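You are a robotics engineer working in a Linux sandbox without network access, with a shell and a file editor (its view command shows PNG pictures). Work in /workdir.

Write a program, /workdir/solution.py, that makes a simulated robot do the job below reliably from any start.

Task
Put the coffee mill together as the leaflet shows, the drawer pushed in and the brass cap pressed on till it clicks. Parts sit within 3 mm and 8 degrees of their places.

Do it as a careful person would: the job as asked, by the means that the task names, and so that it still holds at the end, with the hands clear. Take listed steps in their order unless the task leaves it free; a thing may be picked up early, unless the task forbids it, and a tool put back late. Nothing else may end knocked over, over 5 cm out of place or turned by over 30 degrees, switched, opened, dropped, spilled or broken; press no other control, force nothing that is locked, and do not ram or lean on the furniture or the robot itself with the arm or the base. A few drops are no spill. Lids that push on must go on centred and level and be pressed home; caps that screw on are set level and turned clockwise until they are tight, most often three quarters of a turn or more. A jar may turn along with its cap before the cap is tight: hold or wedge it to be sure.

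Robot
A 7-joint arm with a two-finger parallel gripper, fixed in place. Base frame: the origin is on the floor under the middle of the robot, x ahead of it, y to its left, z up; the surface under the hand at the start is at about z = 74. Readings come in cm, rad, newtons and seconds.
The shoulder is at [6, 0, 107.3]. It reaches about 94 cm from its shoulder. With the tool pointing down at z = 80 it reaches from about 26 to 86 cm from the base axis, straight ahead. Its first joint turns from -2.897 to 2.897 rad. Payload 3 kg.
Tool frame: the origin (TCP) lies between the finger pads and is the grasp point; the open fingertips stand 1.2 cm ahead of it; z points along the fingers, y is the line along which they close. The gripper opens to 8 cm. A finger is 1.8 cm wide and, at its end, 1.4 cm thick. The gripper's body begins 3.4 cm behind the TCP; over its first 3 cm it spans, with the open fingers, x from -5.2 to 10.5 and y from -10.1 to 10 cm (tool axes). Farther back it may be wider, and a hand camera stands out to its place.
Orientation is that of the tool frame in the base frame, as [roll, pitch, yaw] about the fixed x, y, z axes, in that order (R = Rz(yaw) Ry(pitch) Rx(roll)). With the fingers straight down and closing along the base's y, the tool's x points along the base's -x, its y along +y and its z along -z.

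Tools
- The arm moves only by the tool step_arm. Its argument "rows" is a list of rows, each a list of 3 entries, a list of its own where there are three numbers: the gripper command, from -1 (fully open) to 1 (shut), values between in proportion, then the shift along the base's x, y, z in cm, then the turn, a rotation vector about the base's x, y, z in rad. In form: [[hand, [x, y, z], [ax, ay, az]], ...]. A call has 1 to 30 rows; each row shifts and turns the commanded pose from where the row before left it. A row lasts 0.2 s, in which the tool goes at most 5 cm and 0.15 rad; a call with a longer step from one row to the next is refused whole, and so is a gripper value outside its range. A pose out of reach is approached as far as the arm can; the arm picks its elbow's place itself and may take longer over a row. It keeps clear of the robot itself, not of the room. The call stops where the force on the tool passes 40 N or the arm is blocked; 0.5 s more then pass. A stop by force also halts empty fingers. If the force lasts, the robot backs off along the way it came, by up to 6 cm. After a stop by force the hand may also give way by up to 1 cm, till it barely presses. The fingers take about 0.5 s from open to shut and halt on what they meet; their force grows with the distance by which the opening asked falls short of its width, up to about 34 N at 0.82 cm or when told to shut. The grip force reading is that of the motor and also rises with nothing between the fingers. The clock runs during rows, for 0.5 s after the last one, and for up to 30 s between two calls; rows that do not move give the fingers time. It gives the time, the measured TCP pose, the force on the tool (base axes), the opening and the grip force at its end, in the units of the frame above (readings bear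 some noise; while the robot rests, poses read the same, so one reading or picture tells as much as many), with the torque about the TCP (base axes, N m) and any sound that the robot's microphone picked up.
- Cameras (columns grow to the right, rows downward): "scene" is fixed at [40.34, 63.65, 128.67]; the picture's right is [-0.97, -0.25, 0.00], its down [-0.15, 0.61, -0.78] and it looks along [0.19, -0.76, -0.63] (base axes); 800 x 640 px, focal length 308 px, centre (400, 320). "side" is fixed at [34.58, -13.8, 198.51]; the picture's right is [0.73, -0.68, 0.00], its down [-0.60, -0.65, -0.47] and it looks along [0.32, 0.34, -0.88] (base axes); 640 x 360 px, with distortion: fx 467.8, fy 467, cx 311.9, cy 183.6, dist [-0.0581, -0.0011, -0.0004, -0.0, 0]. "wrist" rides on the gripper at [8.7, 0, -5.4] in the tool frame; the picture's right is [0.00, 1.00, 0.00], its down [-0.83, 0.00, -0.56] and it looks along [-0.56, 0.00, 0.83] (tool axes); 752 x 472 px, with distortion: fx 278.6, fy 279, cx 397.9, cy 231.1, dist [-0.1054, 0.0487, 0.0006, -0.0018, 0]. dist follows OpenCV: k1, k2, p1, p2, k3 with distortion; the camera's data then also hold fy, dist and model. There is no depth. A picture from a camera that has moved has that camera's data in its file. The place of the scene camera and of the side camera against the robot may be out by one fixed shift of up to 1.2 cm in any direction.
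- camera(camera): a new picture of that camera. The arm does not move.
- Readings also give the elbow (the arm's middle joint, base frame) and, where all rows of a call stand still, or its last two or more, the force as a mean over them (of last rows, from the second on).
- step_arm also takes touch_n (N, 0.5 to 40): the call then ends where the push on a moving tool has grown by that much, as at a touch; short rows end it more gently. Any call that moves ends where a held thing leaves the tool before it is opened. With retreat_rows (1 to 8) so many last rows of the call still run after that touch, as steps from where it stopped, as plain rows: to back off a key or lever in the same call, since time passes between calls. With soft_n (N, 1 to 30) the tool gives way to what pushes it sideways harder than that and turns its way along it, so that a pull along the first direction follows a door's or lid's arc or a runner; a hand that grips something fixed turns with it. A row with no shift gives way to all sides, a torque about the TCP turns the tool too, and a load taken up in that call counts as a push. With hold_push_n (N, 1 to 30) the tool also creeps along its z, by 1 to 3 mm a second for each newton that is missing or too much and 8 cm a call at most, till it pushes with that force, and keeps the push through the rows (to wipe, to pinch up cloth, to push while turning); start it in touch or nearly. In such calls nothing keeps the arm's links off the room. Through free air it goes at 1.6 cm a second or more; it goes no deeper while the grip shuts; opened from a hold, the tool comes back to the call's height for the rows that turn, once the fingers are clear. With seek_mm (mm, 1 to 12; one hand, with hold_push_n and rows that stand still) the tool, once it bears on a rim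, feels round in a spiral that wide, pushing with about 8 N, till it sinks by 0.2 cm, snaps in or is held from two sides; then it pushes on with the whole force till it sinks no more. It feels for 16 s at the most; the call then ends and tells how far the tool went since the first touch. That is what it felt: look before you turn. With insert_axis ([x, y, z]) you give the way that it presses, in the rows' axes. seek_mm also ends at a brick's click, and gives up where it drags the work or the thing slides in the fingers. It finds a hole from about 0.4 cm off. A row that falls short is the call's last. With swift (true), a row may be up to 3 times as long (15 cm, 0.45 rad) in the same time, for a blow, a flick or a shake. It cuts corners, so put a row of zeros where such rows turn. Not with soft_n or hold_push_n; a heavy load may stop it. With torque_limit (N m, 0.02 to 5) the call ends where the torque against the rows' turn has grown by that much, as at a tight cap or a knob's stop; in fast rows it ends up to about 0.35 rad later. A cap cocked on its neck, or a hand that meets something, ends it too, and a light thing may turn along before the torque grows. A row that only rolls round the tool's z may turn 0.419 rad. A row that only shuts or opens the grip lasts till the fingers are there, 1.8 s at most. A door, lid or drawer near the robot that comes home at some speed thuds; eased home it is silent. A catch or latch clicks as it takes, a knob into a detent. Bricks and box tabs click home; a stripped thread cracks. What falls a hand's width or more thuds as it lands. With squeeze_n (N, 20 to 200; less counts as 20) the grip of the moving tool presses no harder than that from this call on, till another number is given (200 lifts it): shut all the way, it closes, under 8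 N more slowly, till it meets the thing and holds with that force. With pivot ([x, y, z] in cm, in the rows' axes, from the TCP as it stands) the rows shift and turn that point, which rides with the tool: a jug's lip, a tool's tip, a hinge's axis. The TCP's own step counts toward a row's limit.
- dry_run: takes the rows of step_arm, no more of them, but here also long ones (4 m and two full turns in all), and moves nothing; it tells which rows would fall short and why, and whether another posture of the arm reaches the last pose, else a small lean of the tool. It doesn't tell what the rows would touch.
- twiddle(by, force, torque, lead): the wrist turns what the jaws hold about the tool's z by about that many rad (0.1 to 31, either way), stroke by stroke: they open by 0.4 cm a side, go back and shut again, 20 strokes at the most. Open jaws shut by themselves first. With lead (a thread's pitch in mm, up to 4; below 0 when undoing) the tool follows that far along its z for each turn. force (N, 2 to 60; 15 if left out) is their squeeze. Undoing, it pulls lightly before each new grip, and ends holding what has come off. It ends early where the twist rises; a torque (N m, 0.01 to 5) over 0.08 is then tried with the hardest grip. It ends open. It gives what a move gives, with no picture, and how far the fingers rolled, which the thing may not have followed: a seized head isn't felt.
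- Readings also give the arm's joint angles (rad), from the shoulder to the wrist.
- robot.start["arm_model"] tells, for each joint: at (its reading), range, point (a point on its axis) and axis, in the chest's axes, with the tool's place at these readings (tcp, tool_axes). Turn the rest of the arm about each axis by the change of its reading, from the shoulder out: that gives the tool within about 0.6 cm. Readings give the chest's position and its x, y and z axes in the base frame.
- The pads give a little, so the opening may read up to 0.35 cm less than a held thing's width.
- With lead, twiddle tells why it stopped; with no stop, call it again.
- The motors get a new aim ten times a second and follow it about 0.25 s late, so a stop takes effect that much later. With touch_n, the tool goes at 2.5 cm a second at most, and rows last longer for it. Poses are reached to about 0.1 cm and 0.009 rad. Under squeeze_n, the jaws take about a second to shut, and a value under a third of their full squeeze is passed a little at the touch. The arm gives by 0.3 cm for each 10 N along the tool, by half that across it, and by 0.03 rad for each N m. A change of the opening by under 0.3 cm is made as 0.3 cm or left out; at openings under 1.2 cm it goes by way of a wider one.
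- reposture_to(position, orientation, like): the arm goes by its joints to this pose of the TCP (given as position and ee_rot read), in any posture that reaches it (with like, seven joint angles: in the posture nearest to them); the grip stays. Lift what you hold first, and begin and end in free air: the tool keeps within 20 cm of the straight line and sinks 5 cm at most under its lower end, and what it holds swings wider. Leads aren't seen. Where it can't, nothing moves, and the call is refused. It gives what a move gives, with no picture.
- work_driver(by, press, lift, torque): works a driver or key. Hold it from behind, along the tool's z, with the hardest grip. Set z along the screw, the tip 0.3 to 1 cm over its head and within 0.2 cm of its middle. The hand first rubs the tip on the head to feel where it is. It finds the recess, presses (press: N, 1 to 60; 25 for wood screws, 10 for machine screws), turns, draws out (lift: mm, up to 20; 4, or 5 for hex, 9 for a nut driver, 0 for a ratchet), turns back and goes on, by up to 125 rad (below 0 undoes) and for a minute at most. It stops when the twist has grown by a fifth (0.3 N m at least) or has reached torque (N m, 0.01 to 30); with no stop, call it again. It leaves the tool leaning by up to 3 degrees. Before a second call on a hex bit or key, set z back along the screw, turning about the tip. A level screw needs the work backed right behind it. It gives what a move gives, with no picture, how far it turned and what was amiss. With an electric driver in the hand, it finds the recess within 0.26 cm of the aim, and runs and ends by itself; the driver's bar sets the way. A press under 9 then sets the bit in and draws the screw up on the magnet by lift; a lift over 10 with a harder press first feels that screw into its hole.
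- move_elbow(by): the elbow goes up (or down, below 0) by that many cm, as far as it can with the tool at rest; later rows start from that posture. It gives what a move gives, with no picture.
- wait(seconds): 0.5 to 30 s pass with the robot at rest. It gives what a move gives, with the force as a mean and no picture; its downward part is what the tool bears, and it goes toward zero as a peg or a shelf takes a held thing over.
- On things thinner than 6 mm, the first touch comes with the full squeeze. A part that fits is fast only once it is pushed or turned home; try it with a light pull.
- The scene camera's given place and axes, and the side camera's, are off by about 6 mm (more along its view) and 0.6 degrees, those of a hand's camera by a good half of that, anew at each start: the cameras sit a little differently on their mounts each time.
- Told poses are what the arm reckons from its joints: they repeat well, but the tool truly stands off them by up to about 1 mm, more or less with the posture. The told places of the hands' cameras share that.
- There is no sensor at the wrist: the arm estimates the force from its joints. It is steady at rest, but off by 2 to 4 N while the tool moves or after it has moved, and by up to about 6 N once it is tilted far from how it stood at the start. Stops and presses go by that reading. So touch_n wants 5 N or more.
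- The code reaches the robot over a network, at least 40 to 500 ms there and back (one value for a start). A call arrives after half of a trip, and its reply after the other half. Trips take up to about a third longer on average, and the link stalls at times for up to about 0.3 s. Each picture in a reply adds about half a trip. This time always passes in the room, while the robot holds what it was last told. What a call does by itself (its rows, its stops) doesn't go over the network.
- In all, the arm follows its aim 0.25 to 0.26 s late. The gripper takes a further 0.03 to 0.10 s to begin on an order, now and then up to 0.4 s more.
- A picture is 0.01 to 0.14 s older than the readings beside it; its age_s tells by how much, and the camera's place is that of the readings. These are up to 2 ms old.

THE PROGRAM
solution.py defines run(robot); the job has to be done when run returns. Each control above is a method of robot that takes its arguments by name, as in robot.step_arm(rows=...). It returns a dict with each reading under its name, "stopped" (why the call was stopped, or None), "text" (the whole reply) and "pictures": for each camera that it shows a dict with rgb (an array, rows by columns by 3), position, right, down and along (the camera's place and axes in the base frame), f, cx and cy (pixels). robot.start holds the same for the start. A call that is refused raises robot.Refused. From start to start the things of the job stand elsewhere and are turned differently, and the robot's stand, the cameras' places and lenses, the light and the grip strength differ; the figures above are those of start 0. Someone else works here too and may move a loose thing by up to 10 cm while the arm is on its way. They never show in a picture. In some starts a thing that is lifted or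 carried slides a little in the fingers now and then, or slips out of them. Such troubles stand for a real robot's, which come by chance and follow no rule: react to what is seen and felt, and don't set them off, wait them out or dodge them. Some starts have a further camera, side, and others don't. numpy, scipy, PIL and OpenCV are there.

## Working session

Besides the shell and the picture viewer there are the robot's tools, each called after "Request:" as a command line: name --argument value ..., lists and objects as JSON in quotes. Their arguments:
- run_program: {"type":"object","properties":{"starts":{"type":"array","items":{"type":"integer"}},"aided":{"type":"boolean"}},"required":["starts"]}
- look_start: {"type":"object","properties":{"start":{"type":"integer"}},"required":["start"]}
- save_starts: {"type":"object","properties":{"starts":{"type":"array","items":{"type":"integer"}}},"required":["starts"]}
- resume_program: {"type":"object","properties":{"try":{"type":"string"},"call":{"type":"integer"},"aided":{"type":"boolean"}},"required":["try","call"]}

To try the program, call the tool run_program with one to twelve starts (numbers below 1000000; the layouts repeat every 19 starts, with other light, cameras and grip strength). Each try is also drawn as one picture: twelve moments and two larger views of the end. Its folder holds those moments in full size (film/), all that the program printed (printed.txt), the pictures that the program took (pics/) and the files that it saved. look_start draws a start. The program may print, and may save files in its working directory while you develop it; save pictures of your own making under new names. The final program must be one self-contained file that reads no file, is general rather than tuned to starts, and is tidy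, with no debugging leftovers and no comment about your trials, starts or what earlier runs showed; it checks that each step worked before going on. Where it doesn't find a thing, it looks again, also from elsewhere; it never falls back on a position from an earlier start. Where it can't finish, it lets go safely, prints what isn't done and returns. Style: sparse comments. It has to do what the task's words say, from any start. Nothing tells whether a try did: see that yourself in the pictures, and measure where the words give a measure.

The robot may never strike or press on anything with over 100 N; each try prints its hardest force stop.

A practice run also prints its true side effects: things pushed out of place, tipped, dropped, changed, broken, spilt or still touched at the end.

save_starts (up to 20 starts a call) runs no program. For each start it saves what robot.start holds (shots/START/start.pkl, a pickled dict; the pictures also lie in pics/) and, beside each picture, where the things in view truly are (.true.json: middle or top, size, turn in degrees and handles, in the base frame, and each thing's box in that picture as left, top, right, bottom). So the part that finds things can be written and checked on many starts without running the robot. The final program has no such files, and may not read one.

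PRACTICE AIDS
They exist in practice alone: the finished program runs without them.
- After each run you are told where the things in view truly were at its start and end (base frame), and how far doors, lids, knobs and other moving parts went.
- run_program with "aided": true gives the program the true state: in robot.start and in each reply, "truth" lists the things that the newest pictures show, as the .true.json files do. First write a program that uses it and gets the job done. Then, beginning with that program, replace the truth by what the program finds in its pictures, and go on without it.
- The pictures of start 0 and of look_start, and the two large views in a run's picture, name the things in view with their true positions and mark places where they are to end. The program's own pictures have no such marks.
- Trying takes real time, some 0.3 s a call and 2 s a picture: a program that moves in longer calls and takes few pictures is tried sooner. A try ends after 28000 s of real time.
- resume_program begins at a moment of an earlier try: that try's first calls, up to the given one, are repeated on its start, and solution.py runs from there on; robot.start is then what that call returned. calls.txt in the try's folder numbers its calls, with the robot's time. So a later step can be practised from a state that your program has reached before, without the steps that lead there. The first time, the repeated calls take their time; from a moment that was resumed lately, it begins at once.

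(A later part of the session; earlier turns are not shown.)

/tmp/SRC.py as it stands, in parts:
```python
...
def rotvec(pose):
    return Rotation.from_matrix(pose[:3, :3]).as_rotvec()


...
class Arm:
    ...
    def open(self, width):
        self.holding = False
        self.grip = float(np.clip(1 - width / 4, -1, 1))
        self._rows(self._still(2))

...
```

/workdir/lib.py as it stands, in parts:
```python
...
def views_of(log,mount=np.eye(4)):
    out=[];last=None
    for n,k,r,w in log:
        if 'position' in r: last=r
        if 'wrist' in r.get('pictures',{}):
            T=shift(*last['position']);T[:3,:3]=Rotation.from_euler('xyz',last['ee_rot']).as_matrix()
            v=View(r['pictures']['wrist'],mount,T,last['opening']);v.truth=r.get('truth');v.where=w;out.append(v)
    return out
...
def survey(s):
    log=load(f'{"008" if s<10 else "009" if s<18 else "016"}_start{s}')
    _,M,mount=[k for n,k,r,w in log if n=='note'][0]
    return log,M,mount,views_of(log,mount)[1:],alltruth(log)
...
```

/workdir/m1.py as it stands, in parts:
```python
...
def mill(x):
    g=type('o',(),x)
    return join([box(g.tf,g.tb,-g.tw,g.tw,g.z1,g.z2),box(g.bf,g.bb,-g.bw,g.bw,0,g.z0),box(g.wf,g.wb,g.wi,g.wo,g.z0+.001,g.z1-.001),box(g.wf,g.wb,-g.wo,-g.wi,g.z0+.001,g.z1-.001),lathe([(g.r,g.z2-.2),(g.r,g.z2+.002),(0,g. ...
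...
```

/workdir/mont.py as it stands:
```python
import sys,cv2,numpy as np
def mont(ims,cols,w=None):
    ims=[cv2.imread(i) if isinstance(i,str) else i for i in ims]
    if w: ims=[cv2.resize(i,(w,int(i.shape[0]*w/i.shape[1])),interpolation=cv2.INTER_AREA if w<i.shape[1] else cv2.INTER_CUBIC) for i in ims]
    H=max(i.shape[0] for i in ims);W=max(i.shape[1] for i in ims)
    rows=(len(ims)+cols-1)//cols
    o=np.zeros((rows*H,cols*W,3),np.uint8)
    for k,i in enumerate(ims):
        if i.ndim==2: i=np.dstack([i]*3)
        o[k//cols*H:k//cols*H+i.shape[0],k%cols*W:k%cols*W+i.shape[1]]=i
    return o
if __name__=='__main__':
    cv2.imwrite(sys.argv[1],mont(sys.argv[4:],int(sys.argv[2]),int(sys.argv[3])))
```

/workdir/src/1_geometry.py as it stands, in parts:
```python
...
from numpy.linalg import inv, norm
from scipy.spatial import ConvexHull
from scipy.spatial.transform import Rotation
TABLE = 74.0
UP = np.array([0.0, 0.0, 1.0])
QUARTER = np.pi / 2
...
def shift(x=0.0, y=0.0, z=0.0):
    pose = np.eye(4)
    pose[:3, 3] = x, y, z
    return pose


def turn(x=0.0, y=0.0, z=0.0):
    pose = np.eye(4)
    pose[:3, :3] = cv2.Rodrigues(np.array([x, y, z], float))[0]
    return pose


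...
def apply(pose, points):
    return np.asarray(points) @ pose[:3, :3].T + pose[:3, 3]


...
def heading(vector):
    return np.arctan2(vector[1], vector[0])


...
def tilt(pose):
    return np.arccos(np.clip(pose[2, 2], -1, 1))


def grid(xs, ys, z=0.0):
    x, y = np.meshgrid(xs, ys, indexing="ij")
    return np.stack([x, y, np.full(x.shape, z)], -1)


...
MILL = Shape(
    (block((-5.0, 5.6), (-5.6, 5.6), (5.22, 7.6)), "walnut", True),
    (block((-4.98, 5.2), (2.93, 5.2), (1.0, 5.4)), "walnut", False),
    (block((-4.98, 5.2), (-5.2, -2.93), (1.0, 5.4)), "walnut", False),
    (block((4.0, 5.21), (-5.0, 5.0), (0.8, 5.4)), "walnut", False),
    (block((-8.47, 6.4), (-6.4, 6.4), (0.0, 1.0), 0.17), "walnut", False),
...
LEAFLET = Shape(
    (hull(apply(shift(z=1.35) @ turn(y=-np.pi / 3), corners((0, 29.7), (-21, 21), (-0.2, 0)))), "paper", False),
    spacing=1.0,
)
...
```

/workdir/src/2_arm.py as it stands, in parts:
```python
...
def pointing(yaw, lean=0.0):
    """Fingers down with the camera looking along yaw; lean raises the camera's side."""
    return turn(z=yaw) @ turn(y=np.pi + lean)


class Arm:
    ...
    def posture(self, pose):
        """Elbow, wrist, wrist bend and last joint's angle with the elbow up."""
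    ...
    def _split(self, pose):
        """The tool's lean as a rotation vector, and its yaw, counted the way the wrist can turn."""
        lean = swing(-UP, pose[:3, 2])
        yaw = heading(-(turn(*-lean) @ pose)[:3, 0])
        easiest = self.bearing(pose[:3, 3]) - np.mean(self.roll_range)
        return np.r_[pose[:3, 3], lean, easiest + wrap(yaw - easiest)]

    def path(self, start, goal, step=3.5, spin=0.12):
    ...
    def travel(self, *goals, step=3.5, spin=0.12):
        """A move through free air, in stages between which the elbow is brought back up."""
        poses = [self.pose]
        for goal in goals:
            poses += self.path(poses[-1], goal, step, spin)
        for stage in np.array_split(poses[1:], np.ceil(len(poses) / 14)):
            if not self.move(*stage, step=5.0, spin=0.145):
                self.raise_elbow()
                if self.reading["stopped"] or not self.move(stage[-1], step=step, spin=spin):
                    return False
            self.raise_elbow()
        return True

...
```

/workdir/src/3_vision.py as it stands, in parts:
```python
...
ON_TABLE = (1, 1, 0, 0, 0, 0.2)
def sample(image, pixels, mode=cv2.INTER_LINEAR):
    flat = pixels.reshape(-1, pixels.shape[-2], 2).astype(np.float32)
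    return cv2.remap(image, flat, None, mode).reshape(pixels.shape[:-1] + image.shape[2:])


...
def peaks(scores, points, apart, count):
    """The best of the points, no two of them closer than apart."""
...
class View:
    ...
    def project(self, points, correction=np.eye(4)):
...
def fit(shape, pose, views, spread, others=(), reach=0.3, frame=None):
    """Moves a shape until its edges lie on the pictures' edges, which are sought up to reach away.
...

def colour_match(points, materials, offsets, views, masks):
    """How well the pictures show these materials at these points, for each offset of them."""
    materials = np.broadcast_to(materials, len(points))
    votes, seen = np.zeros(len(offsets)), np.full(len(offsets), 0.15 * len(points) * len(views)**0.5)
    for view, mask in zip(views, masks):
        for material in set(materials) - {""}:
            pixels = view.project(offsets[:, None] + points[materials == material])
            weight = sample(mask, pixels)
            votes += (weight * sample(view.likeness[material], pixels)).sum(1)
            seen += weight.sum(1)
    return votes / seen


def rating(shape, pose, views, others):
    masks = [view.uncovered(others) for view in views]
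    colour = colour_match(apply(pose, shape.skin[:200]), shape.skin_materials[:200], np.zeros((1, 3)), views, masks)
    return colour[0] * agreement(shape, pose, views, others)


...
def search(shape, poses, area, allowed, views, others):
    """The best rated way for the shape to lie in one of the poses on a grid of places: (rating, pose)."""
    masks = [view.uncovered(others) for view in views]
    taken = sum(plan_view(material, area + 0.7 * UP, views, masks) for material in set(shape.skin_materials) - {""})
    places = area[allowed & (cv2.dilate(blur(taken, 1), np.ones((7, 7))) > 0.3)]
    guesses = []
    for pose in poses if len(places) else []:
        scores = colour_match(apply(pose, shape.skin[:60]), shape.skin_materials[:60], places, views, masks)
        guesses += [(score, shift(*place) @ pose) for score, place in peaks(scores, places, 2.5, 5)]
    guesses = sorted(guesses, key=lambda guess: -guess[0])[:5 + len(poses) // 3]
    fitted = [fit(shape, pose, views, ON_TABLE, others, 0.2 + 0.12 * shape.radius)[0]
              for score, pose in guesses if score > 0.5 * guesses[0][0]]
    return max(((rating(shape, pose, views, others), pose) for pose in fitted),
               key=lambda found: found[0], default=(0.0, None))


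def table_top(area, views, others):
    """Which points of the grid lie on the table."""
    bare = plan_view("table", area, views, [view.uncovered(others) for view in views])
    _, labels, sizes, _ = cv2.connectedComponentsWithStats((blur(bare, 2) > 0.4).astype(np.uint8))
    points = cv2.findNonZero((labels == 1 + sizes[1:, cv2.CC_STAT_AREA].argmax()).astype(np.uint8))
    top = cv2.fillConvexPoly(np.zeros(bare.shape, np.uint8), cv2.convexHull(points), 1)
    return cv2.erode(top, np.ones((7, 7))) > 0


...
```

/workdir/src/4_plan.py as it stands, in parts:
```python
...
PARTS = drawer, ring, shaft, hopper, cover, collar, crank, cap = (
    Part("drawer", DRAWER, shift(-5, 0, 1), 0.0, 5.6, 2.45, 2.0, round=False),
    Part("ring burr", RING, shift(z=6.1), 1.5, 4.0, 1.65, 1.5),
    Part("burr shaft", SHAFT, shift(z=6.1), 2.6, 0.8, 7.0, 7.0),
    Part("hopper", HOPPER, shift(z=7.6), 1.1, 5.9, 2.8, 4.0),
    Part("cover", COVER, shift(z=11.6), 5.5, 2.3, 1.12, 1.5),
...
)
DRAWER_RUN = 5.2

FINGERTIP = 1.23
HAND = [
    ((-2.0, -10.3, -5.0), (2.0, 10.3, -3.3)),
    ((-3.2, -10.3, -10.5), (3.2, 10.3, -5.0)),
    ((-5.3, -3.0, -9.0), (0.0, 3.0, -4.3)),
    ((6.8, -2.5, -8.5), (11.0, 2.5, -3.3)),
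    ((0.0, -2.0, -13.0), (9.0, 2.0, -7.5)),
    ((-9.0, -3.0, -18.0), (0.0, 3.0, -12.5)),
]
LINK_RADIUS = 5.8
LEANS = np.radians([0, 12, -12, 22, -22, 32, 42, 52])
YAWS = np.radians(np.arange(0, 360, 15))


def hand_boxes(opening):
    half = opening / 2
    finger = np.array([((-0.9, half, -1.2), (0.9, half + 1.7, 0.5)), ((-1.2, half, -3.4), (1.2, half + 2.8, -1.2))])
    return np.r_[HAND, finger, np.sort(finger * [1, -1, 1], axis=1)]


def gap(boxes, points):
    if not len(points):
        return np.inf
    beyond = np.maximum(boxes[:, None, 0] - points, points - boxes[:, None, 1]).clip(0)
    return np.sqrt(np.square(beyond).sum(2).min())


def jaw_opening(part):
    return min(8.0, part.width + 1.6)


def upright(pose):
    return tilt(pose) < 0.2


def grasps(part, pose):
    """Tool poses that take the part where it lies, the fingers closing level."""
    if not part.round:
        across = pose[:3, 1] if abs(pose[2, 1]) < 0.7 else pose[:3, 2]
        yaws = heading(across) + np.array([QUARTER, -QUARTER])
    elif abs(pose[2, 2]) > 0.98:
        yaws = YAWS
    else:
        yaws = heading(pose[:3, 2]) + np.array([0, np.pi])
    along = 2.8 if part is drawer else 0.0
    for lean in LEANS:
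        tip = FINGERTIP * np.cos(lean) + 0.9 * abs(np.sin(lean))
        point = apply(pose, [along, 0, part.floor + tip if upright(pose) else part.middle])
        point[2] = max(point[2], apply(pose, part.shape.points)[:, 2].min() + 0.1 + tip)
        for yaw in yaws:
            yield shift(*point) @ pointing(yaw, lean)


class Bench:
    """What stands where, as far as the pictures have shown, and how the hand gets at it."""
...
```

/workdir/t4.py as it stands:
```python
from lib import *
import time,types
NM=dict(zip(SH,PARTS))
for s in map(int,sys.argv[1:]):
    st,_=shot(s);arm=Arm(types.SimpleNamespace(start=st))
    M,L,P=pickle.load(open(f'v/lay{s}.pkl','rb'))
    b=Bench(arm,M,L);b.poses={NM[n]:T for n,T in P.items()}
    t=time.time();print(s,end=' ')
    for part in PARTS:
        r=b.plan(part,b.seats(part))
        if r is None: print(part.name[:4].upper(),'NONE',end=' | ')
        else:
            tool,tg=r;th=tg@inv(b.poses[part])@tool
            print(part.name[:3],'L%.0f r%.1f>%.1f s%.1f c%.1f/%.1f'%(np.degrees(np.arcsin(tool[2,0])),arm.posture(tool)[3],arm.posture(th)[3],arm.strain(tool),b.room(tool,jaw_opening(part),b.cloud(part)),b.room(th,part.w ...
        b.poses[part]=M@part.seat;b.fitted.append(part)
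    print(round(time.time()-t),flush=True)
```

View /workdir/v/a.png

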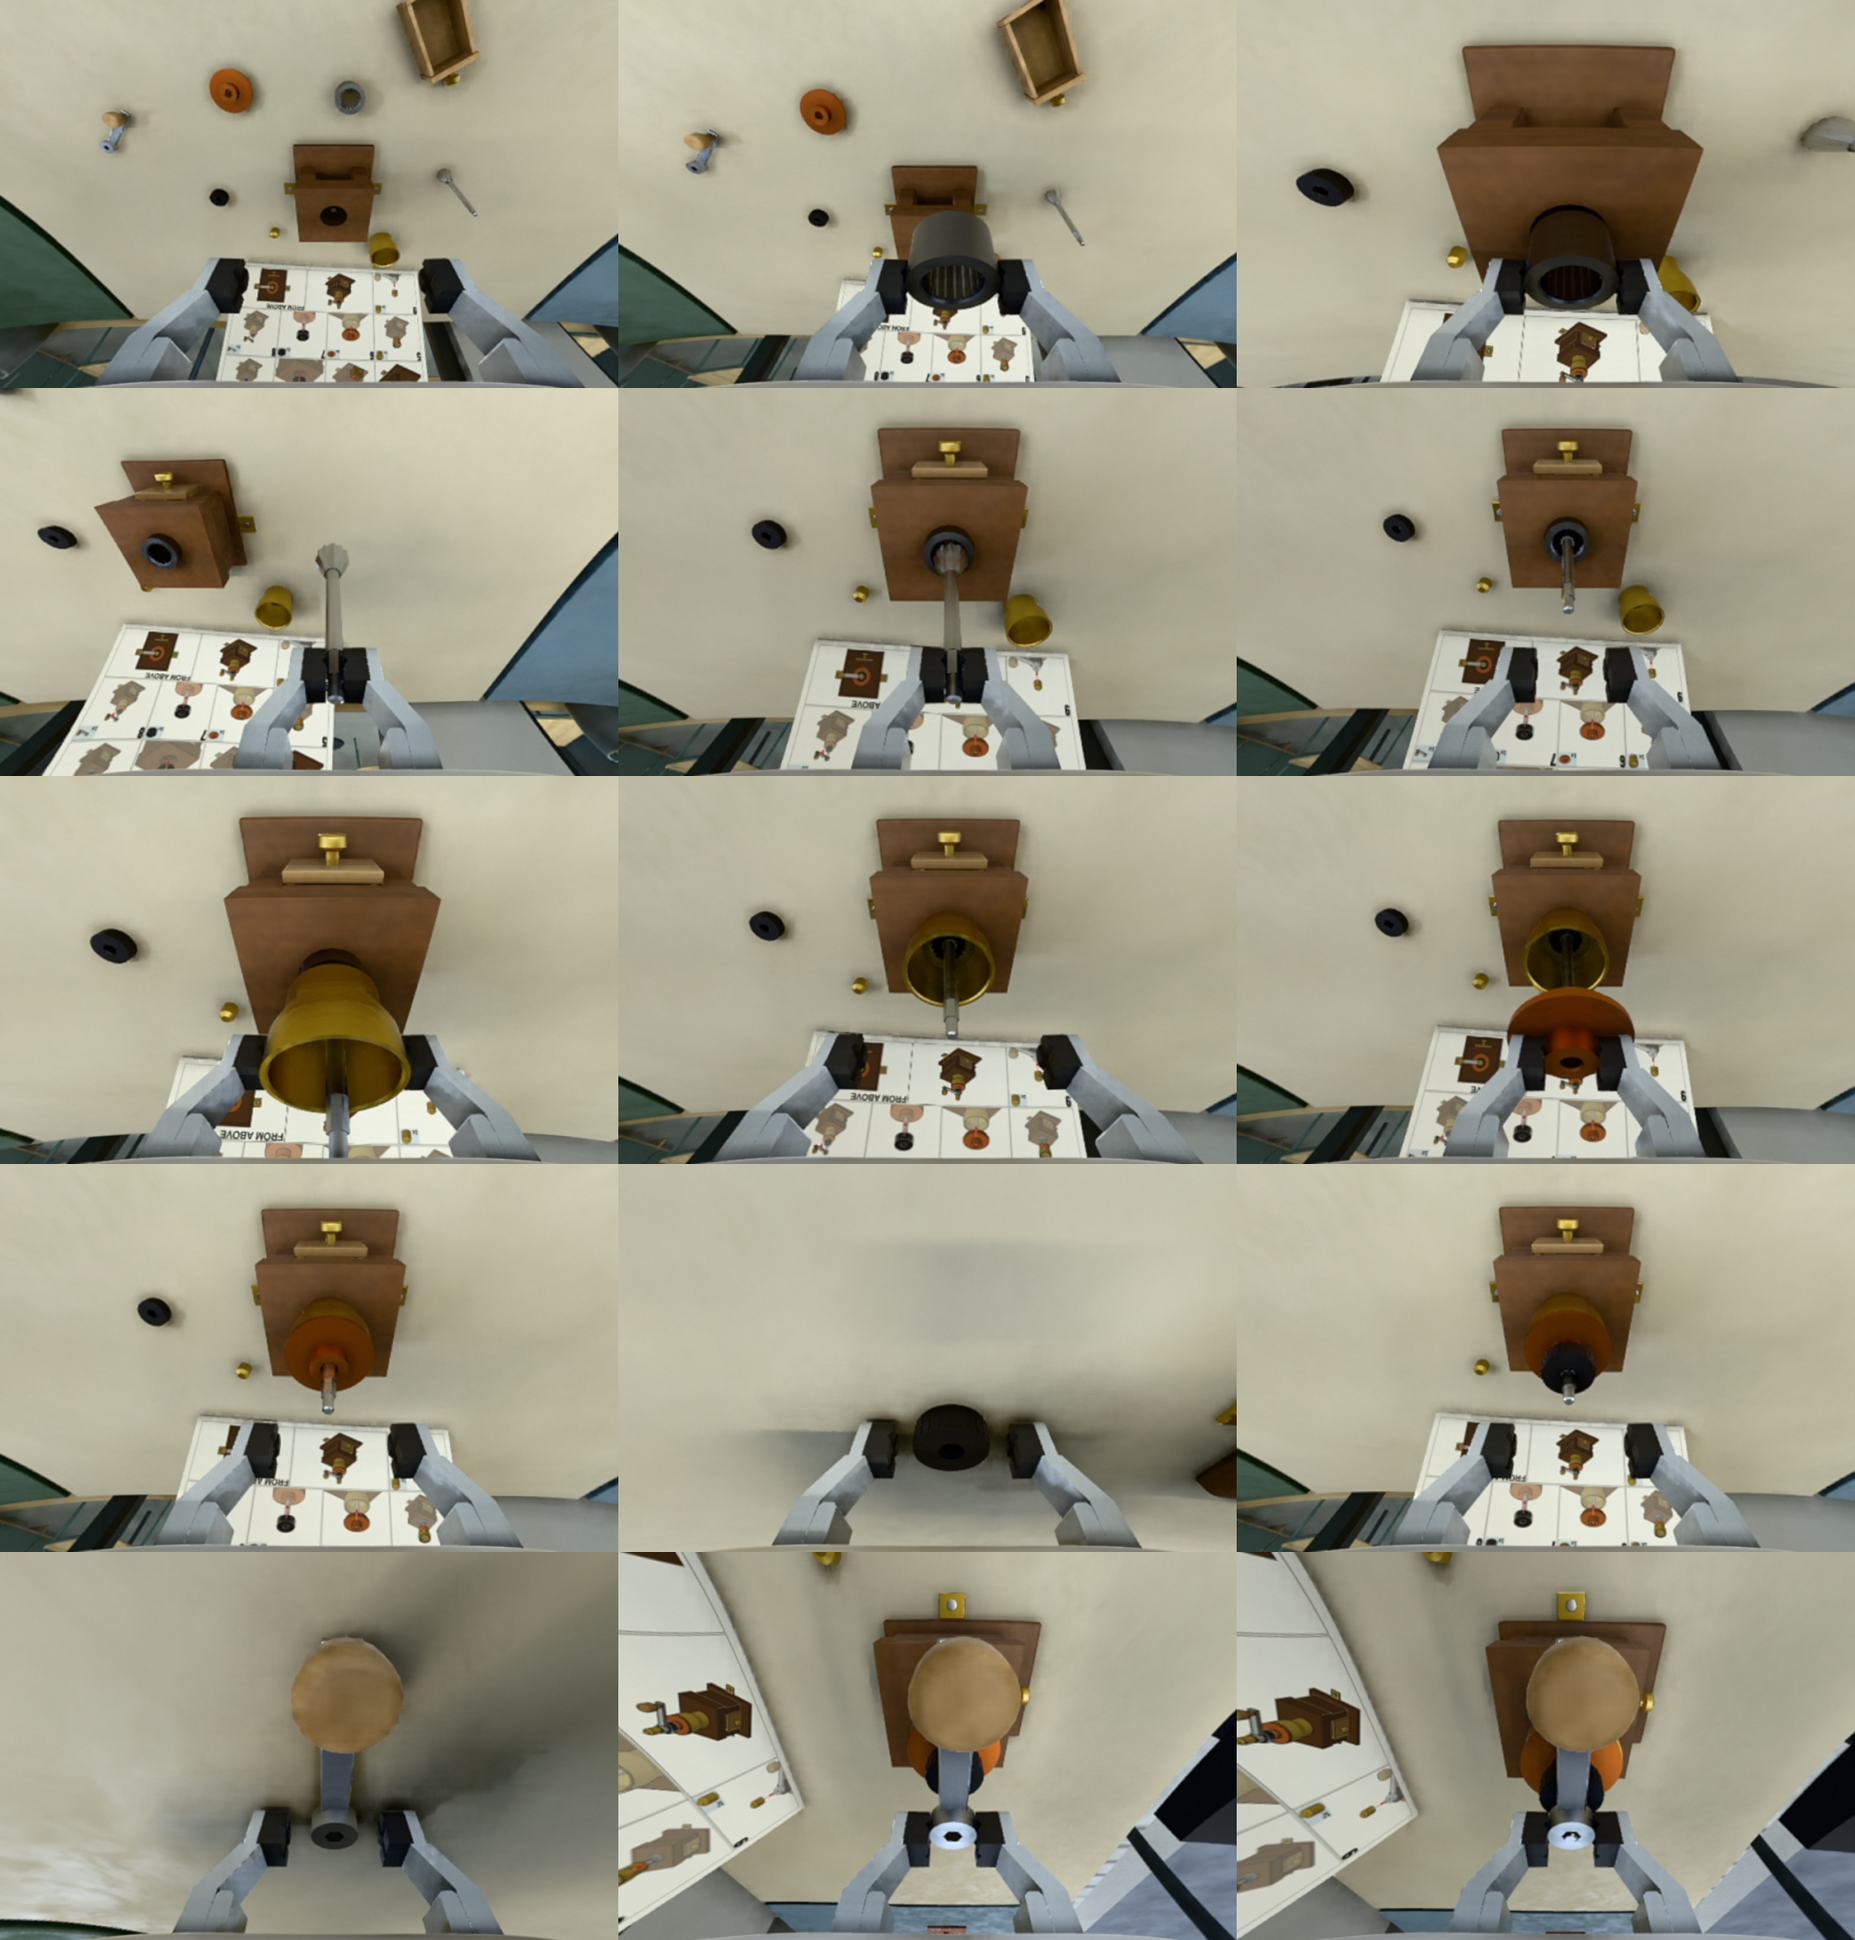

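```bash
cd /workdir && python - <<'E'
import re
p='src/3_vision.py'; s=open(p).read()
a=s.index('def colour_match'); b=s.index('def rating')
s=s[:a]+'''def colour_match(points, materials, offsets, views, masks):
    """How well the pictures show these materials at these points, for each offset of them."""
    materials = np.broadcast_to(materials, len(points))
    match = np.ones(len(offsets))
    for material in set(materials) - {""}:
        chosen = points[materials == material]
        votes, seen = 0, 0.15 * len(chosen) * len(views)**0.5
        for view, mask in zip(views, masks):
            pixels = view.project(offsets[:, None] + chosen)
            weight = sample(mask, pixels)
            votes += (weight * sample(view.likeness[material], pixels)).sum(1)
            seen += weight.sum(1)
        match *= (votes / seen)**(len(chosen) / (materials != "").sum())
    return match


'''+s[b:]
s=s.replace('''peaks(scores, places, 2.5, 5)]
    guesses = sorted(guesses, key=lambda guess: -guess[0])[:5 + len(poses) // 3]
    fitted = [fit(shape, pose, views, ON_TABLE, others, 0.2 + 0.12 * shape.radius)[0]
              for score, pose in guesses if score > 0.5 * guesses[0][0]]
''','''peaks(scores, places, 2.5, 8)]
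    guesses = sorted(guesses, key=lambda guess: -guess[0])[:8 + len(poses) // 4]
    fitted = [fit(shape, pose, views, ON_TABLE, others, reach)[0]
              for score, pose in guesses if score > 0.5 * guesses[0][0] for reach in (0.9, 0.35)]
''')
s=s.replace("return cv2.erode(top, np.ones((7, 7))) > 0","return cv2.erode(top, np.ones((17, 17))) > 0")
open(p,'w').write(s)
E
(python tdet.py 0 1 2 3 4 5 6 7 8 9 > /tmp/a.txt &  python tdet.py 10 11 12 13 14 15 16 17 18 > /tmp/b.txt; wait); cat /tmp/a.txt /tmp/b.txt
```

```text
0 leaflet 0.47 [17.7  4.9] 10.5 -30.5 cove 0.46 draw 0.58 hopp 0.54 burr 0.6 cran 0.45 coll 0.57 cap 0.38 shaf 0.34 23.2
1 leaflet 0.53 [22.7  5.4] -6.7 -30.5 cove 0.52 draw 0.66 hopp 0.53 burr 0.5 cran 0.42 coll 0.58 cap 0.57 shaf 0.49 20.2
2 leaflet 0.55 [22.5 -9.4] -0.9 -30.5 cove 0.46 draw 0.59 hopp 0.59 burr 0.57 cran 0.48 coll 0.69 cap 0.51 shaf 0.61 20.3
3 leaflet 0.38 [16.5  2. ] -0.7 -30.5 cove 0.52 draw 0.58 hopp 0.52 burr 0.58 cran 0.51 coll 0.67 cap 0.49 shaf 0.48 20.0
4 leaflet 0.31 [13.9  6.4] -2.3 -30.5 cove 0.57 draw 0.53 hopp 0.57 burr 0.62 cran 0.44 coll 0.69 cap 0.4 shaf 0.6 25.2
5 leaflet 0.52 [20.9 -0.9] -5.2 -30.0 cove 0.54 draw 0.54 hopp 0.66 burr 0.61 cran 0.45 coll 0.59 cap 0.48 shaf 0.56 17.3
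6 leaflet 0.41 [21.3 -3.8] 5.6 -30.5 cove 0.43 draw 0.63 hopp 0.56 burr 0.52 cran 0.56 coll 0.55 cap 0.59 shaf 0.54 20.9
7 leaflet 0.44 [22.9 -2.9] 2.9 -30.5 cove 0.55 draw 0.6 hopp 0.45 burr 0.6 cran 0.48 coll 0.36 cap 0.35 shaf 0.5 20.1
8 leaflet 0.53 [16.5  1.4] 3.2 -30.5 cove 0.52 draw 0.6 hopp 0.57 burr 0.43 cran 0.54 coll 0.65 cap 0.53 shaf 0.52 19.1
9 leaflet 0.47 [22.5  6.4] 2.3 -30.5 cove 0.47 draw 0.58 hopp 0.57 burr 0.49 cran 0.42 coll 0.52 cap 0.18 BAD[-0.2  0.8]shaf 0.62 20.4
10 leaflet 0.52 [20.  -9.9] -8.1 -30.5 cove 0.46 draw 0.61 hopp 0.52 burr 0.56 cran 0.51 coll 0.59 cap 0.52 shaf 0.5 19.6
11 leaflet 0.47 [21.9  1.1] -1.7 -30.5 cove 0.52 draw 0.61 hopp 0.55 burr 0.62 cran 0.52 coll 0.58 cap 0.48 shaf 0.54 21.2
12 leaflet 0.48 [18.7  3.8] 0.4 -31.0 cove 0.54 draw 0.57 hopp 0.46 burr 0.55 cran 0.59 coll 0.61 cap 0.53 shaf 0.47 19.7
13 leaflet 0.34 [17.3  6.9] 1.1 -30.5 cove 0.55 draw 0.67 hopp 0.58 burr 0.57 cran 0.6 coll 0.59 cap 0.41 shaf 0.46 20.2
14 leaflet 0.46 [19.2 -2.5] -6.2 -31.0 cove 0.52 draw 0.46 hopp 0.65 burr 0.55 cran 0.54 coll 0.58 cap 0.57 shaf 0.6 24.4
15 leaflet 0.47 [21.4 -7. ] -7.4 -30.5 cove 0.51 draw 0.71 hopp 0.51 burr 0.61 cran 0.53 coll 0.42 cap 0.5 shaf 0.62 20.9
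16 leaflet 0.43 [ 14.3 -11.3] -10.0 -30.5 cove 0.46 draw 0.57 hopp 0.5 burr 0.53 cran 0.37 coll 0.35 cap 0.35 shaf 0.56 22.3
17 leaflet 0.46 [21.5 10.1] -7.6 -31.0 cove 0.5 draw 0.42 hopp 0.51 burr 0.57 cran 0.52 coll 0.43 cap 0.51 shaf 0.59 19.9
18 leaflet 0.49 [23.5 -4.5] -9.0 -31.5 cove 0.43 draw 0.72 hopp 0.59 burr 0.48 cran 0.58 coll 0.35 cap 0.5 shaf 0.61 21.2
```

```bash
cd /workdir && python - <<'E'
from lib import *
for s in (3,11):
    log,M,mount,V,tr=survey(s)
    for v in views_of(log):
        c=inv(v.tool)@v.told; print(c[:3,3],rotvec(c))
    print([r for n,k,r,w in log if n=='step_arm'][0]['text'])
    print([ {a:b for a,b in r.items() if a not in('pictures','truth')} for n,k,r,w in log if n=='camera'][0])
E
tail -3 runs/016_start18/printed.txt; tail -3 runs/016_start18/calls.txt; grep -i "left\|heard\|snap" runs/006_start5/printed.txt | cut -c1-400 | head
```

```text
[ 8.67  -0.098 -5.28 ] [-0.469 -0.467  1.521]
[ 8.697 -0.065 -5.27 ] [-0.468 -0.469  1.519]
[ 8.68  -0.063 -5.28 ] [-0.466 -0.468  1.518]
[ 8.648 -0.086 -5.31 ] [-0.466 -0.468  1.521]
[ 8.656 -0.072 -5.297] [-0.468 -0.468  1.522]
[ 8.686 -0.042 -5.264] [-0.467 -0.47   1.522]
[ 8.7   -0.063 -5.289] [-0.469 -0.469  1.52 ]
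[ 8.676 -0.069 -5.31 ] [-0.469 -0.469  1.521]
[ 8.67  -0.047 -5.277] [-0.467 -0.466  1.521]
[ 8.68  -0.068 -5.277] [-0.468 -0.467  1.52 ]
clock: 3.3
position: [61.06, -25.06, 101.96]
ee_rot: [-3.141, 0.0, 2.714]
contact_force: [-1.1, -0.4, -1.9]
wrist_torque: [0.14, 0.1, -0.02]
opening: 8.0
grasp_force: 0.0
joint angles: [-0.148, 0.227, -0.295, 1.92, 0.077, 1.004, -0.052]
elbow: [20.29, -4.6, 136.3]
joints allow a turn about the tool's z of: [2.094, -3.665]
chest position: [-0.01, -0.0, 107.3]
chest axes: [[1.0, -0.0001, 0.0], [0.0001, 1.0, 0.0], [0.0, 0.0, 1.0]]
{'stopped': None, 'text': 'taken', 'taken': ''}
[ 8.68 -0.08 -5.26] [-0.467 -0.467  1.519]
[ 8.667 -0.08  -5.274] [-0.469 -0.467  1.52 ]
[ 8.67  -0.117 -5.261] [-0.467 -0.467  1.518]
[ 8.676 -0.083 -5.273] [-0.467 -0.466  1.519]
[ 8.658 -0.075 -5.28 ] [-0.467 -0.467  1.521]
[ 8.695 -0.086 -5.284] [-0.469 -0.469  1.52 ]
[ 8.645 -0.073 -5.284] [-0.47  -0.469  1.519]
[ 8.619 -0.075 -5.265] [-0.466 -0.469  1.518]
[ 8.68 -0.05 -5.3 ] [-0.466 -0.466  1.521]
[ 8.699 -0.061 -5.297] [-0.466 -0.467  1.521]
clock: 3.0
position: [56.96, 31.52, 101.98]
ee_rot: [-3.14, -0.003, -2.592]
contact_force: [-0.3, 0.4, 0.3]
wrist_torque: [-0.13, 0.02, 0.18]
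opening: 8.0
grasp_force: 0.1
joint angles: [0.738, 0.206, -0.194, 1.941, 0.044, 1.002, -0.026]
elbow: [17.71, 8.51, 136.61]
joints allow a turn about the tool's z of: [2.094, -3.665]
chest position: [0.0, -0.01, 107.3]
chest axes: [[1.0, -0.0001, 0.0], [0.0001, 1.0, 0.0], [0.0, 0.0, 1.0]]
{'stopped': None, 'text': 'taken', 'taken': ''}
[0.88 0.88 0.42 0.88 0.38 0.41] [18.99 61.5  74.  ] 90.05 [-0.574 -0.024 -0.109] [-0.0069 -0.001  -0.0054] [0.88, 0.93, 0.82, 0.89, 0.82, 0.91, 0.74]
cpu 1
27 60.5 s step_arm
28 62.8 s step_arm
29 63.3 s camera
stopped stopped in row 10: the held thing left the tool; the commanded pose is now the measured one
    crank_left [([61.3, -28.9, 75.5], -166.0, 0, [74.0, 77.0])]
    crank_left [('shaft', [61.5, -8.9, 85.6], -113.0, 0, 80.1), ('crank', [61.3, -28.9, 75.5], -166.0, 0, 74.0), ('s cap', [71.9, -20.5, 74.9], -34.0, 0, 74.0)]
cap10 [61.52 -8.94 90.8 ] [61.58, -8.96, 91.41] [-2.7, -0.1, 13.2] [0.07, -0.2, 0.13] 1.72 25.1 {'heard': 'snap'}
    cap_left [([61.5, -8.9, 91.0], 9.0, 0, [90.1, 91.9])]
    cap_left [('shaft', [61.5, -8.9, 85.6], -114.0, 0, 80.1), ('crank', [61.3, -28.9, 75.5], -166.0, 0, 74.0), ('s cap', [61.5, -8.9, 91.0], 9.0, 0, 90.1)]
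```

```bash
cd /workdir && python - <<'E'
p='src/4_plan.py'; s=open(p).read()
a=s.index('def hand_boxes')
s=s[:a]+'''def hand_boxes(opening):
    half = opening / 2
    finger = np.array([((-0.9, half, -1.2), (0.9, half + 1.7, FINGERTIP)), ((-1.2, half, -3.4), (1.2, half + 2.8, -1.2))])
    return np.r_[HAND, finger, np.sort(finger * [1, -1, 1], axis=1)]


def bounds(points):
    return np.array([[points.min(0), points.max(0)]])


def lowest(pose, boxes):
    return pose[2, 3] + (boxes * pose[2, :3]).min(1).sum(1).min()


def gap(boxes, points):
    if not len(points):
        return np.inf
    beyond = np.maximum(boxes[:, None, 0] - points, points - boxes[:, None, 1]).clip(0)
    return np.sqrt(np.square(beyond).sum(2).min())


def jaw_opening(part):
    return min(8.0, part.width + 1.6)


def upright(pose):
    return tilt(pose) < 0.2


def lean_of(tool):
    return tilt(tool @ pointing(0))


def grasps(part, pose):
    """Tool poses that take the part where it lies, the fingers closing level."""
    if not part.round:
        across = pose[:3, 1] if abs(pose[2, 1]) < 0.7 else pose[:3, 2]
        yaws = heading(across) + np.array([QUARTER, -QUARTER])
    elif abs(pose[2, 2]) > 0.98:
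        yaws = YAWS
    else:
        yaws = heading(pose[:3, 2]) + np.array([0, np.pi])
    along = 2.8 if part is drawer else 0.0
    for lean in LEANS:
        tip = FINGERTIP * np.cos(lean) + 0.9 * abs(np.sin(lean))
        point = apply(pose, [along, 0, part.floor + tip if upright(pose) else part.middle])
        point[2] = max(point[2], apply(pose, part.shape.points)[:, 2].min() + 0.1 + tip)
        for yaw in yaws:
            yield shift(*point) @ pointing(yaw, lean)


class Bench:
    """What stands where, as far as the pictures have shown, and how the hand gets at it."""

    def __init__(self, arm, mill, leaflet):
        self.arm, self.mill, self.leaflet = arm, mill, leaflet
        self.poses = {}
        self.fitted = []

    def things(self, *without):
        return [(MILL, self.mill), (LEAFLET, self.leaflet)] + [
            (part.shape, pose) for part, pose in self.poses.items() if part not in without]

    def loose(self):
        return [part for part in self.poses if part not in self.fitted]

    def points(self, part):
        return apply(self.poses[part], part.shape.cloud)

    def cloud(self, *without):
        points = np.vstack([apply(pose, shape.cloud) for shape, pose in self.things(*without)])
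        return points[np.unique((points / 0.5).round(), axis=0, return_index=True)[1]]

    def room(self, tool, boxes, cloud):
        """How far boxes on the tool and the forearm are from the points, and the hand from the table."""
        local = apply(inv(tool), cloud)
        nearby = ((local > boxes.min((0, 1)) - 3) & (local < boxes.max((0, 1)) + 3)).all(1)
        elbow, wrist, _, _ = self.arm.posture(tool)
        links = np.r_[apply(tool, [(0, 0, -15), (0, 0, -20), (0, 0, -26)]), np.linspace(wrist, elbow, 8)]
        high = cloud[cloud[:, 2] > links[:, 2].min() - LINK_RADIUS - 4]
        return min(gap(boxes, local[nearby]), gap(np.stack([links, links], 1), high) - LINK_RADIUS,
                   lowest(tool, HAND) - TABLE, links[:, 2].min() - LINK_RADIUS - TABLE)

    def cost(self, tool, opening, cloud):
        boxes = hand_boxes(opening)
        strain = max(self.arm.strain(tool), self.arm.strain(shift(z=8) @ tool))
        room = self.room(tool, boxes, cloud[cloud[:, 2] > lowest(tool, boxes)]) if strain < 1 else 0
        return 3 * strain**2 + 1.5 / min(room, 3) + lean_of(tool) if room > 0.45 else np.inf

    def can_take(self, part, cloud):
        return any(self.cost(tool, jaw_opening(part), cloud) < 3.5 for tool in grasps(part, self.poses[part]))

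    def plan(self, part, targets, ignoring=()):
        """The easiest way to take the part to one of the targets: (tool at the grasp, target), or None."""
        cloud, pose = self.cloud(part, *ignoring), self.poses[part]
        picks = [(self.cost(tool, jaw_opening(part), cloud), tool) for tool in grasps(part, pose)]
        least, best, known = np.inf, None, {}
        for first, tool in sorted((pick for pick in picks if pick[0] < np.inf), key=lambda pick: pick[0]):
            for target in targets:
                there = target @ inv(pose) @ tool
                yaws = [self.arm.split(each)[-1] for each in (tool, there)]
                total = first + 0.1 * abs(yaws[0] - self.arm.bearing(tool[:3, 3])) + 0.25 * np.ptp(yaws)
                if total + 0.5 + lean_of(there) < least:
                    key = tuple(there.round(2).flat)
                    if key not in known:
                        known[key] = self.cost(there, part.width + 1.2, cloud)
                    if total + known[key] < least:
                        least, best = total + known[key], (tool, target)
        return best

    def seats(self, part):
        """The poses in which the part is let go at the mill."""
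        if part is drawer:
            return [self.mill @ shift(-DRAWER_RUN) @ part.seat]
        return [self.mill @ part.seat @ turn(z=yaw) for yaw in (YAWS if part.round else [0])]

    def in_lane(self, points):
        return drawer not in self.fitted and gap(DRAWER_LANE, apply(inv(self.mill), points)) < 1.0

    def free_spots(self, part):
        """Upright poses on the table near the part, with room around them."""
        cloud = self.cloud(part)
        standing = turn(*rotvec(part.seat)) @ shift(*-part.shape.middle * [1, 1, 0])
        footprint = bounds(np.r_[part.shape.points, part.shape.points + 20 * UP])
        spots = []
        for place in grid(np.arange(-24, 1, 3.0), np.arange(-33, 34, 3.0)).reshape(-1, 3):
            pose = self.mill @ shift(*place) @ standing
            if norm(place) > 17 and not self.in_lane(apply(pose, part.shape.cloud)):
                room = gap(footprint, apply(inv(pose), cloud))
                way = norm((pose - self.poses[part])[:2, 3]) + norm(place)
                spots += [(way - 6 * min(room, 7), pose)] * int(room > 2.5)
        spots.sort(key=lambda spot: spot[0])
        return [pose @ turn(z=yaw) for _, pose in spots[:5] for yaw in (YAWS[::2] if part.round else [0])]

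    def lifted(self, tool, boxes, cloud):
        while self.room(tool, boxes, cloud) < CLEARANCE or lowest(tool, boxes) < TABLE + CLEARANCE:
            tool = shift(z=1.0) @ tool
        return tool

    def route(self, goal, boxes, level=TABLE):
        """Tool poses that lead up, across at level or as much higher as is needed, and down to the goal."""
        start, cloud = self.arm.pose, self.cloud()
        level = max(level, min(start[2, 3], goal[2, 3]))
        way = [shift(z=level - tool[2, 3]) @ tool for tool in [start] + self.arm.path(start, goal, step=2.5)]
        lifts = maximum_filter1d([self.lifted(tool, boxes, cloud)[2, 3] - level for tool in way], 3)
        lifts = np.minimum(np.maximum.accumulate(lifts), np.maximum.accumulate(lifts[::-1])[::-1])
        return [shift(z=lift) @ tool for lift, tool in zip(lifts, way)] + [goal]

    def viewpoint(self, point, height, yaw):
        """A free pose within reach from which the hand's camera sees the point."""
        bearing = self.arm.bearing(point)
        tool = shift(*point[:2], TABLE + height) @ pointing(bearing + yaw)
        easy = apply(shift(*self.arm.shoulder) @ turn(z=bearing), [50, 0, 0])
        for _ in range(20):
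            if self.arm.strain(tool) > 0.6:
                tool[:2, 3] += 0.1 * (easy - tool[:3, 3])[:2]
        return self.lifted(tool, hand_boxes(8), self.cloud())
'''
s=s.replace('''HAND = [
''','''HAND = np.array([
''').replace('''(0.0, 3.0, -12.5)),
]''','''(0.0, 3.0, -12.5)),
])''').replace("LINK_RADIUS = 5.8\n","LINK_RADIUS = 5.8\nCLEARANCE = 2.0\n")
s=s.replace("DRAWER_RUN = 5.2\n","""DRAWER_RUN = 5.2
DRAWER_LANE = np.array([((-27, -3, 3), (-5, 3, 30)), ((-17.5, -6, 0), (-5, 6, 30)), ((-19, -10.5, 6), (-3, 10.5, 30))])
""")
open(p,'w').write(s)
p='src/2_arm.py'; s=open(p).read()
s=s.replace('_split(','split(').replace('np.arraysplit','np.array_split')
open(p,'w').write(s)
p='src/1_geometry.py'; s=open(p).read()
s=s.replace('from scipy.spatial import ConvexHull','from scipy.ndimage import maximum_filter1d\nfrom scipy.spatial import ConvexHull')
open(p,'w').write(s)
s=open('t4.py').read()
s=s.replace("c%.1f/%.1f'","c%.1f/%.1f'").replace("b.room(tool,jaw_opening(part),b.cloud(part)),b.room(th,part.width+1,b.cloud(part))","b.cost(tool,jaw_opening(part),b.cloud(part)),b.cost(th,part.width+1.2,b.cloud(part))")
s=s.replace("t=time.time();print(s,end=' ')","t=time.time();print(s,[p.name for p in PARTS[1:] if b.in_lane(b.points(p))],end=' ')")
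open('t4.py','w').write(s)
E
grep -n "array_split\|split(" src/2_arm.py; (python t4.py 0 1 2 3 4 5 6 7 8 9 > /tmp/a.txt &  python t4.py 10 11 12 13 14 15 16 17 18 > /tmp/b.txt; wait); cat /tmp/a.txt /tmp/b.txt
```

```text
90:    def split(self, pose):
98:        a, b = self.split(start), self.split(goal)
120:        for stage in np.array_split(poses[1:], np.ceil(len(poses) / 14)):
0 ['cap'] DRAW NONE | RING NONE | bur L-0 r-0.1>-0.1 s0.0 c0.5/0.5 | hop L52 r1.6>1.2 s0.7 c2.7/2.3 | cov L32 r0.9>1.3 s0.0 c1.1/1.9 | col L-0 r0.0>0.3 s0.0 c0.5/1.0 | cra L22 r-1.7>-1.5 s0.4 c1.3/1.6 | cap L-0 r-0.1>0.1 s0.0 c0.5/1.2 | 6
1 ['hopper'] DRAW NONE | rin L12 r-0.1>-0.4 s0.0 c1.0/0.7 | bur L-0 r0.1>-0.2 s0.0 c0.5/0.5 | hop L52 r0.9>1.2 s0.0 c1.5/2.3 | cov L32 r0.7>1.2 s0.0 c1.1/2.0 | col L-12 r-2.2>-2.0 s0.2 c1.7/1.1 | cra L-0 r0.4>-1.5 s0.0 c0.5/1.2 | cap L-12 r-1.8>-1.5 s0.0 c1.1/1.4 | 7
2 ['cap'] dra L12 r-0.2>-3.4 s0.0 c0.7/3.7 | rin L-0 r-1.2>-0.9 s0.0 c0.6/0.5 | bur L-0 r0.1>-0.2 s0.0 c0.5/0.5 | hop L52 r-0.5>-0.7 s0.0 c1.5/2.2 | cov L32 r-1.0>-0.7 s0.0 c1.1/1.9 | col L12 r-0.5>-0.4 s0.0 c0.8/1.1 | cra L-0 r0.8>-1.7 s0.0 c0.5/1.2 | cap L-0 r-0.2>-0.2 s0.0 c0.5/1.2 | 7
3 ['ring burr'] dra L-12 r-1.6>-0.6 s0.0 c0.8/1.4 | rin L-0 r-0.9>-0.8 s0.0 c0.5/0.5 | bur L-0 r0.1>-0.2 s0.0 c0.5/0.5 | hop L52 r0.7>1.1 s0.0 c1.5/2.3 | COVE NONE | col L-0 r-1.9>-1.7 s0.0 c0.5/1.2 | cra L-0 r-1.7>1.2 s0.4 c0.9/1.2 | cap L-0 r-0.0>0.3 s0.0 c0.5/1.2 | 7
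4 ['cover'] dra L-0 r1.5>-0.3 s0.2 c0.6/2.7 | rin L-12 r0.8>0.5 s0.0 c1.1/0.7 | bur L-0 r-0.1>-0.2 s0.0 c0.5/0.5 | hop L52 r-2.7>-1.6 s0.8 c3.5/2.3 | cov L32 r0.8>1.1 s0.0 c1.1/2.2 | COLL NONE | CRAN NONE | cap L-22 r-1.8>-1.5 s0.0 c2.6/1.6 | 5
5 ['ring burr'] dra L12 r-0.3>-3.4 s0.1 c0.9/3.7 | rin L-0 r0.1>0.0 s0.0 c0.5/0.5 | bur L-0 r-0.1>-0.3 s0.0 c0.5/0.5 | hop L52 r-1.2>-1.2 s0.0 c1.6/2.4 | cov L32 r0.3>0.7 s0.0 c1.1/2.0 | col L-0 r0.0>0.5 s0.0 c0.5/1.0 | cra L-0 r0.0>-1.7 s0.0 c0.5/1.2 | cap L12 r-0.3>-0.2 s0.0 c0.8/1.4 | 7
6 [] dra L-12 r-1.5>-0.7 s0.0 c0.7/1.4 | rin L-0 r0.2>-0.1 s0.0 c0.6/0.5 | bur L-0 r0.1>-0.3 s0.0 c0.5/0.5 | hop L52 r1.0>1.0 s0.0 c1.5/2.3 | cov L32 r-1.2>-0.7 s0.0 c1.1/2.0 | col L12 r0.7>1.1 s0.0 c1.2/1.2 | cra L-0 r0.1>-2.0 s0.0 c0.8/1.2 | cap L-0 r1.4>1.3 s0.0 c0.8/1.2 | 7
7 ['cover'] dra L-0 r-2.7>-0.3 s0.0 c1.5/2.7 | rin L-0 r-0.7>-0.8 s0.0 c1.3/0.5 | bur L-0 r-0.0>-0.3 s0.0 c0.5/0.5 | hop L52 r-0.9>-0.6 s0.0 c1.5/2.3 | cov L32 r0.1>0.2 s0.0 c1.1/2.1 | col L-0 r-0.0>0.6 s0.0 c0.5/1.0 | cra L-12 r-1.1>-2.0 s0.0 c1.5/1.4 | cap L-0 r-0.1>0.2 s0.0 c0.5/1.2 | 7
8 ['cover'] dra L12 r0.5>-3.0 s0.0 c0.7/1.4 | rin L-12 r0.0>-0.4 s0.0 c0.7/0.7 | bur L-0 r-0.6>-0.8 s0.0 c0.5/0.5 | hop L52 r1.1>1.2 s0.0 c1.5/2.3 | cov L22 r0.2>0.0 s0.0 c0.9/2.2 | col L12 r-0.1>0.2 s0.3 c1.4/1.1 | cra L-0 r-1.6>-1.5 s0.7 c2.2/1.2 | CAP NONE | 6
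9 [] dra L12 r-0.7>-3.4 s0.0 c0.7/3.5 | rin L-12 r0.1>-0.6 s0.0 c0.7/0.7 | bur L-0 r0.1>-0.2 s0.0 c0.5/0.5 | hop L52 r1.3>1.2 s0.0 c1.8/2.3 | cov L32 r1.1>1.3 s0.0 c1.1/1.9 | col L-0 r-0.1>0.2 s0.0 c0.5/1.0 | cra L-0 r0.4>-1.7 s0.0 c0.5/1.2 | cap L32 r1.8>0.5 s0.8 c3.7/1.8 | 6
10 ['crank'] dra L-12 r1.1>-0.3 s0.0 c1.1/1.5 | rin L-0 r-0.2>-0.4 s0.0 c0.9/0.5 | bur L-0 r-0.1>-0.4 s0.0 c0.5/0.5 | hop L52 r0.9>1.1 s0.0 c1.5/2.3 | cov L32 r-1.1>-0.8 s0.0 c1.1/1.9 | col L-0 r-2.4>-2.2 s0.0 c0.6/1.0 | cra L-0 r0.4>-1.7 s0.0 c1.3/1.2 | cap L22 r0.9>0.9 s0.0 c2.9/1.6 | 7
11 [] dra L12 r-0.1>-2.4 s0.0 c0.7/1.4 | rin L-0 r-0.2>0.0 s0.0 c0.6/0.5 | bur L-0 r-0.1>-0.3 s0.0 c0.5/0.5 | hop L52 r0.6>0.9 s0.0 c1.5/2.3 | cov L12 r-0.3>0.0 s0.0 c0.8/2.9 | col L-0 r-0.1>0.0 s0.0 c0.5/1.0 | CRAN NONE | cap L-0 r0.0>0.6 s0.0 c0.5/1.2 | 7
12 [] dra L-12 r0.8>0.3 s0.0 c0.7/1.8 | rin L-0 r-0.0>-0.5 s0.0 c0.5/0.5 | bur L-0 r-0.1>-0.0 s0.0 c0.5/0.5 | hop L52 r-0.7>-0.5 s0.0 c1.5/2.2 | cov L32 r0.3>0.4 s0.0 c1.1/2.1 | col L-0 r1.3>0.9 s0.0 c0.6/1.0 | CRAN NONE | cap L-0 r-0.9>-0.4 s0.0 c0.9/1.2 | 7
13 ['cover'] dra L-12 r1.4>-0.5 s0.1 c0.8/1.4 | rin L-0 r0.5>0.3 s0.0 c0.5/0.5 | bur L-0 r-0.1>-0.3 s0.0 c0.5/0.5 | hop L52 r-2.4>-1.4 s0.5 c2.6/2.3 | cov L32 r-0.8>-0.8 s0.0 c1.1/2.1 | col L-0 r-0.2>0.0 s0.0 c0.8/1.0 | cra L-12 r-1.0>1.4 s0.0 c1.4/1.4 | cap L-0 r-0.2>0.5 s0.0 c0.5/1.2 | 6
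14 ['cover'] dra L-12 r-0.4>0.3 s0.4 c1.3/1.8 | rin L32 r-1.6>-1.7 s0.1 c1.7/1.1 | bur L-0 r0.0>-0.4 s0.0 c0.5/0.5 | hop L52 r-0.9>-0.8 s0.0 c1.5/2.3 | cov L22 r0.1>-0.1 s0.0 c1.0/2.3 | col L-0 r-0.0>0.5 s0.0 c0.5/1.0 | CRAN NONE | cap L-12 r-1.6>-1.2 s0.0 c0.9/1.4 | 7
15 [] DRAW NONE | rin L-12 r-0.6>-0.4 s0.1 c1.0/0.7 | bur L-0 r0.1>-0.1 s0.0 c0.5/0.5 | hop L52 r-1.4>-0.9 s0.0 c1.5/2.2 | cov L32 r0.7>1.2 s0.0 c1.1/2.2 | col L22 r-2.8>-2.4 s0.0 c1.0/1.3 | CRAN NONE | cap L-0 r0.0>0.5 s0.0 c0.5/1.2 | 6
16 ['collar', 'cap'] dra L-0 r-2.9>-0.2 s0.0 c0.5/2.7 | rin L-0 r0.6>0.5 s0.0 c0.5/0.5 | bur L-0 r0.0>-0.0 s0.0 c0.5/0.5 | hop L52 r1.2>1.2 s0.0 c1.7/2.3 | cov L22 r1.3>1.3 s0.1 c0.9/2.1 | col L-0 r-0.8>-0.7 s0.0 c0.6/1.0 | cra L-0 r-1.0>1.4 s0.0 c0.5/1.2 | cap L-0 r0.1>0.2 s0.0 c0.5/1.2 | 7
17 ['ring burr'] dra L-0 r1.6>-0.2 s0.5 c1.2/2.7 | rin L-0 r-0.1>-0.1 s0.0 c0.5/0.5 | bur L-0 r0.1>-0.1 s0.0 c0.5/0.5 | hop L52 r1.2>1.1 s0.0 c1.5/2.3 | cov L32 r-0.8>-1.1 s0.0 c1.1/2.2 | col L12 r0.0>0.2 s0.0 c0.7/1.1 | cra L12 r0.3>-1.6 s0.0 c1.1/1.4 | CAP NONE | 7
18 ['collar'] dra L-12 r1.5>-0.3 s0.2 c1.2/1.4 | rin L-12 r-0.0>-0.6 s0.0 c0.7/0.7 | bur L-0 r0.0>-0.2 s0.0 c0.5/0.5 | hop L52 r-1.2>-1.0 s0.0 c1.5/2.2 | cov L32 r-0.9>-1.1 s0.0 c1.1/2.2 | col L-0 r-0.7>-0.5 s0.0 c0.6/1.0 | CRAN NONE | cap L-0 r-0.1>-0.2 s0.0 c0.5/1.2 | 7
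```

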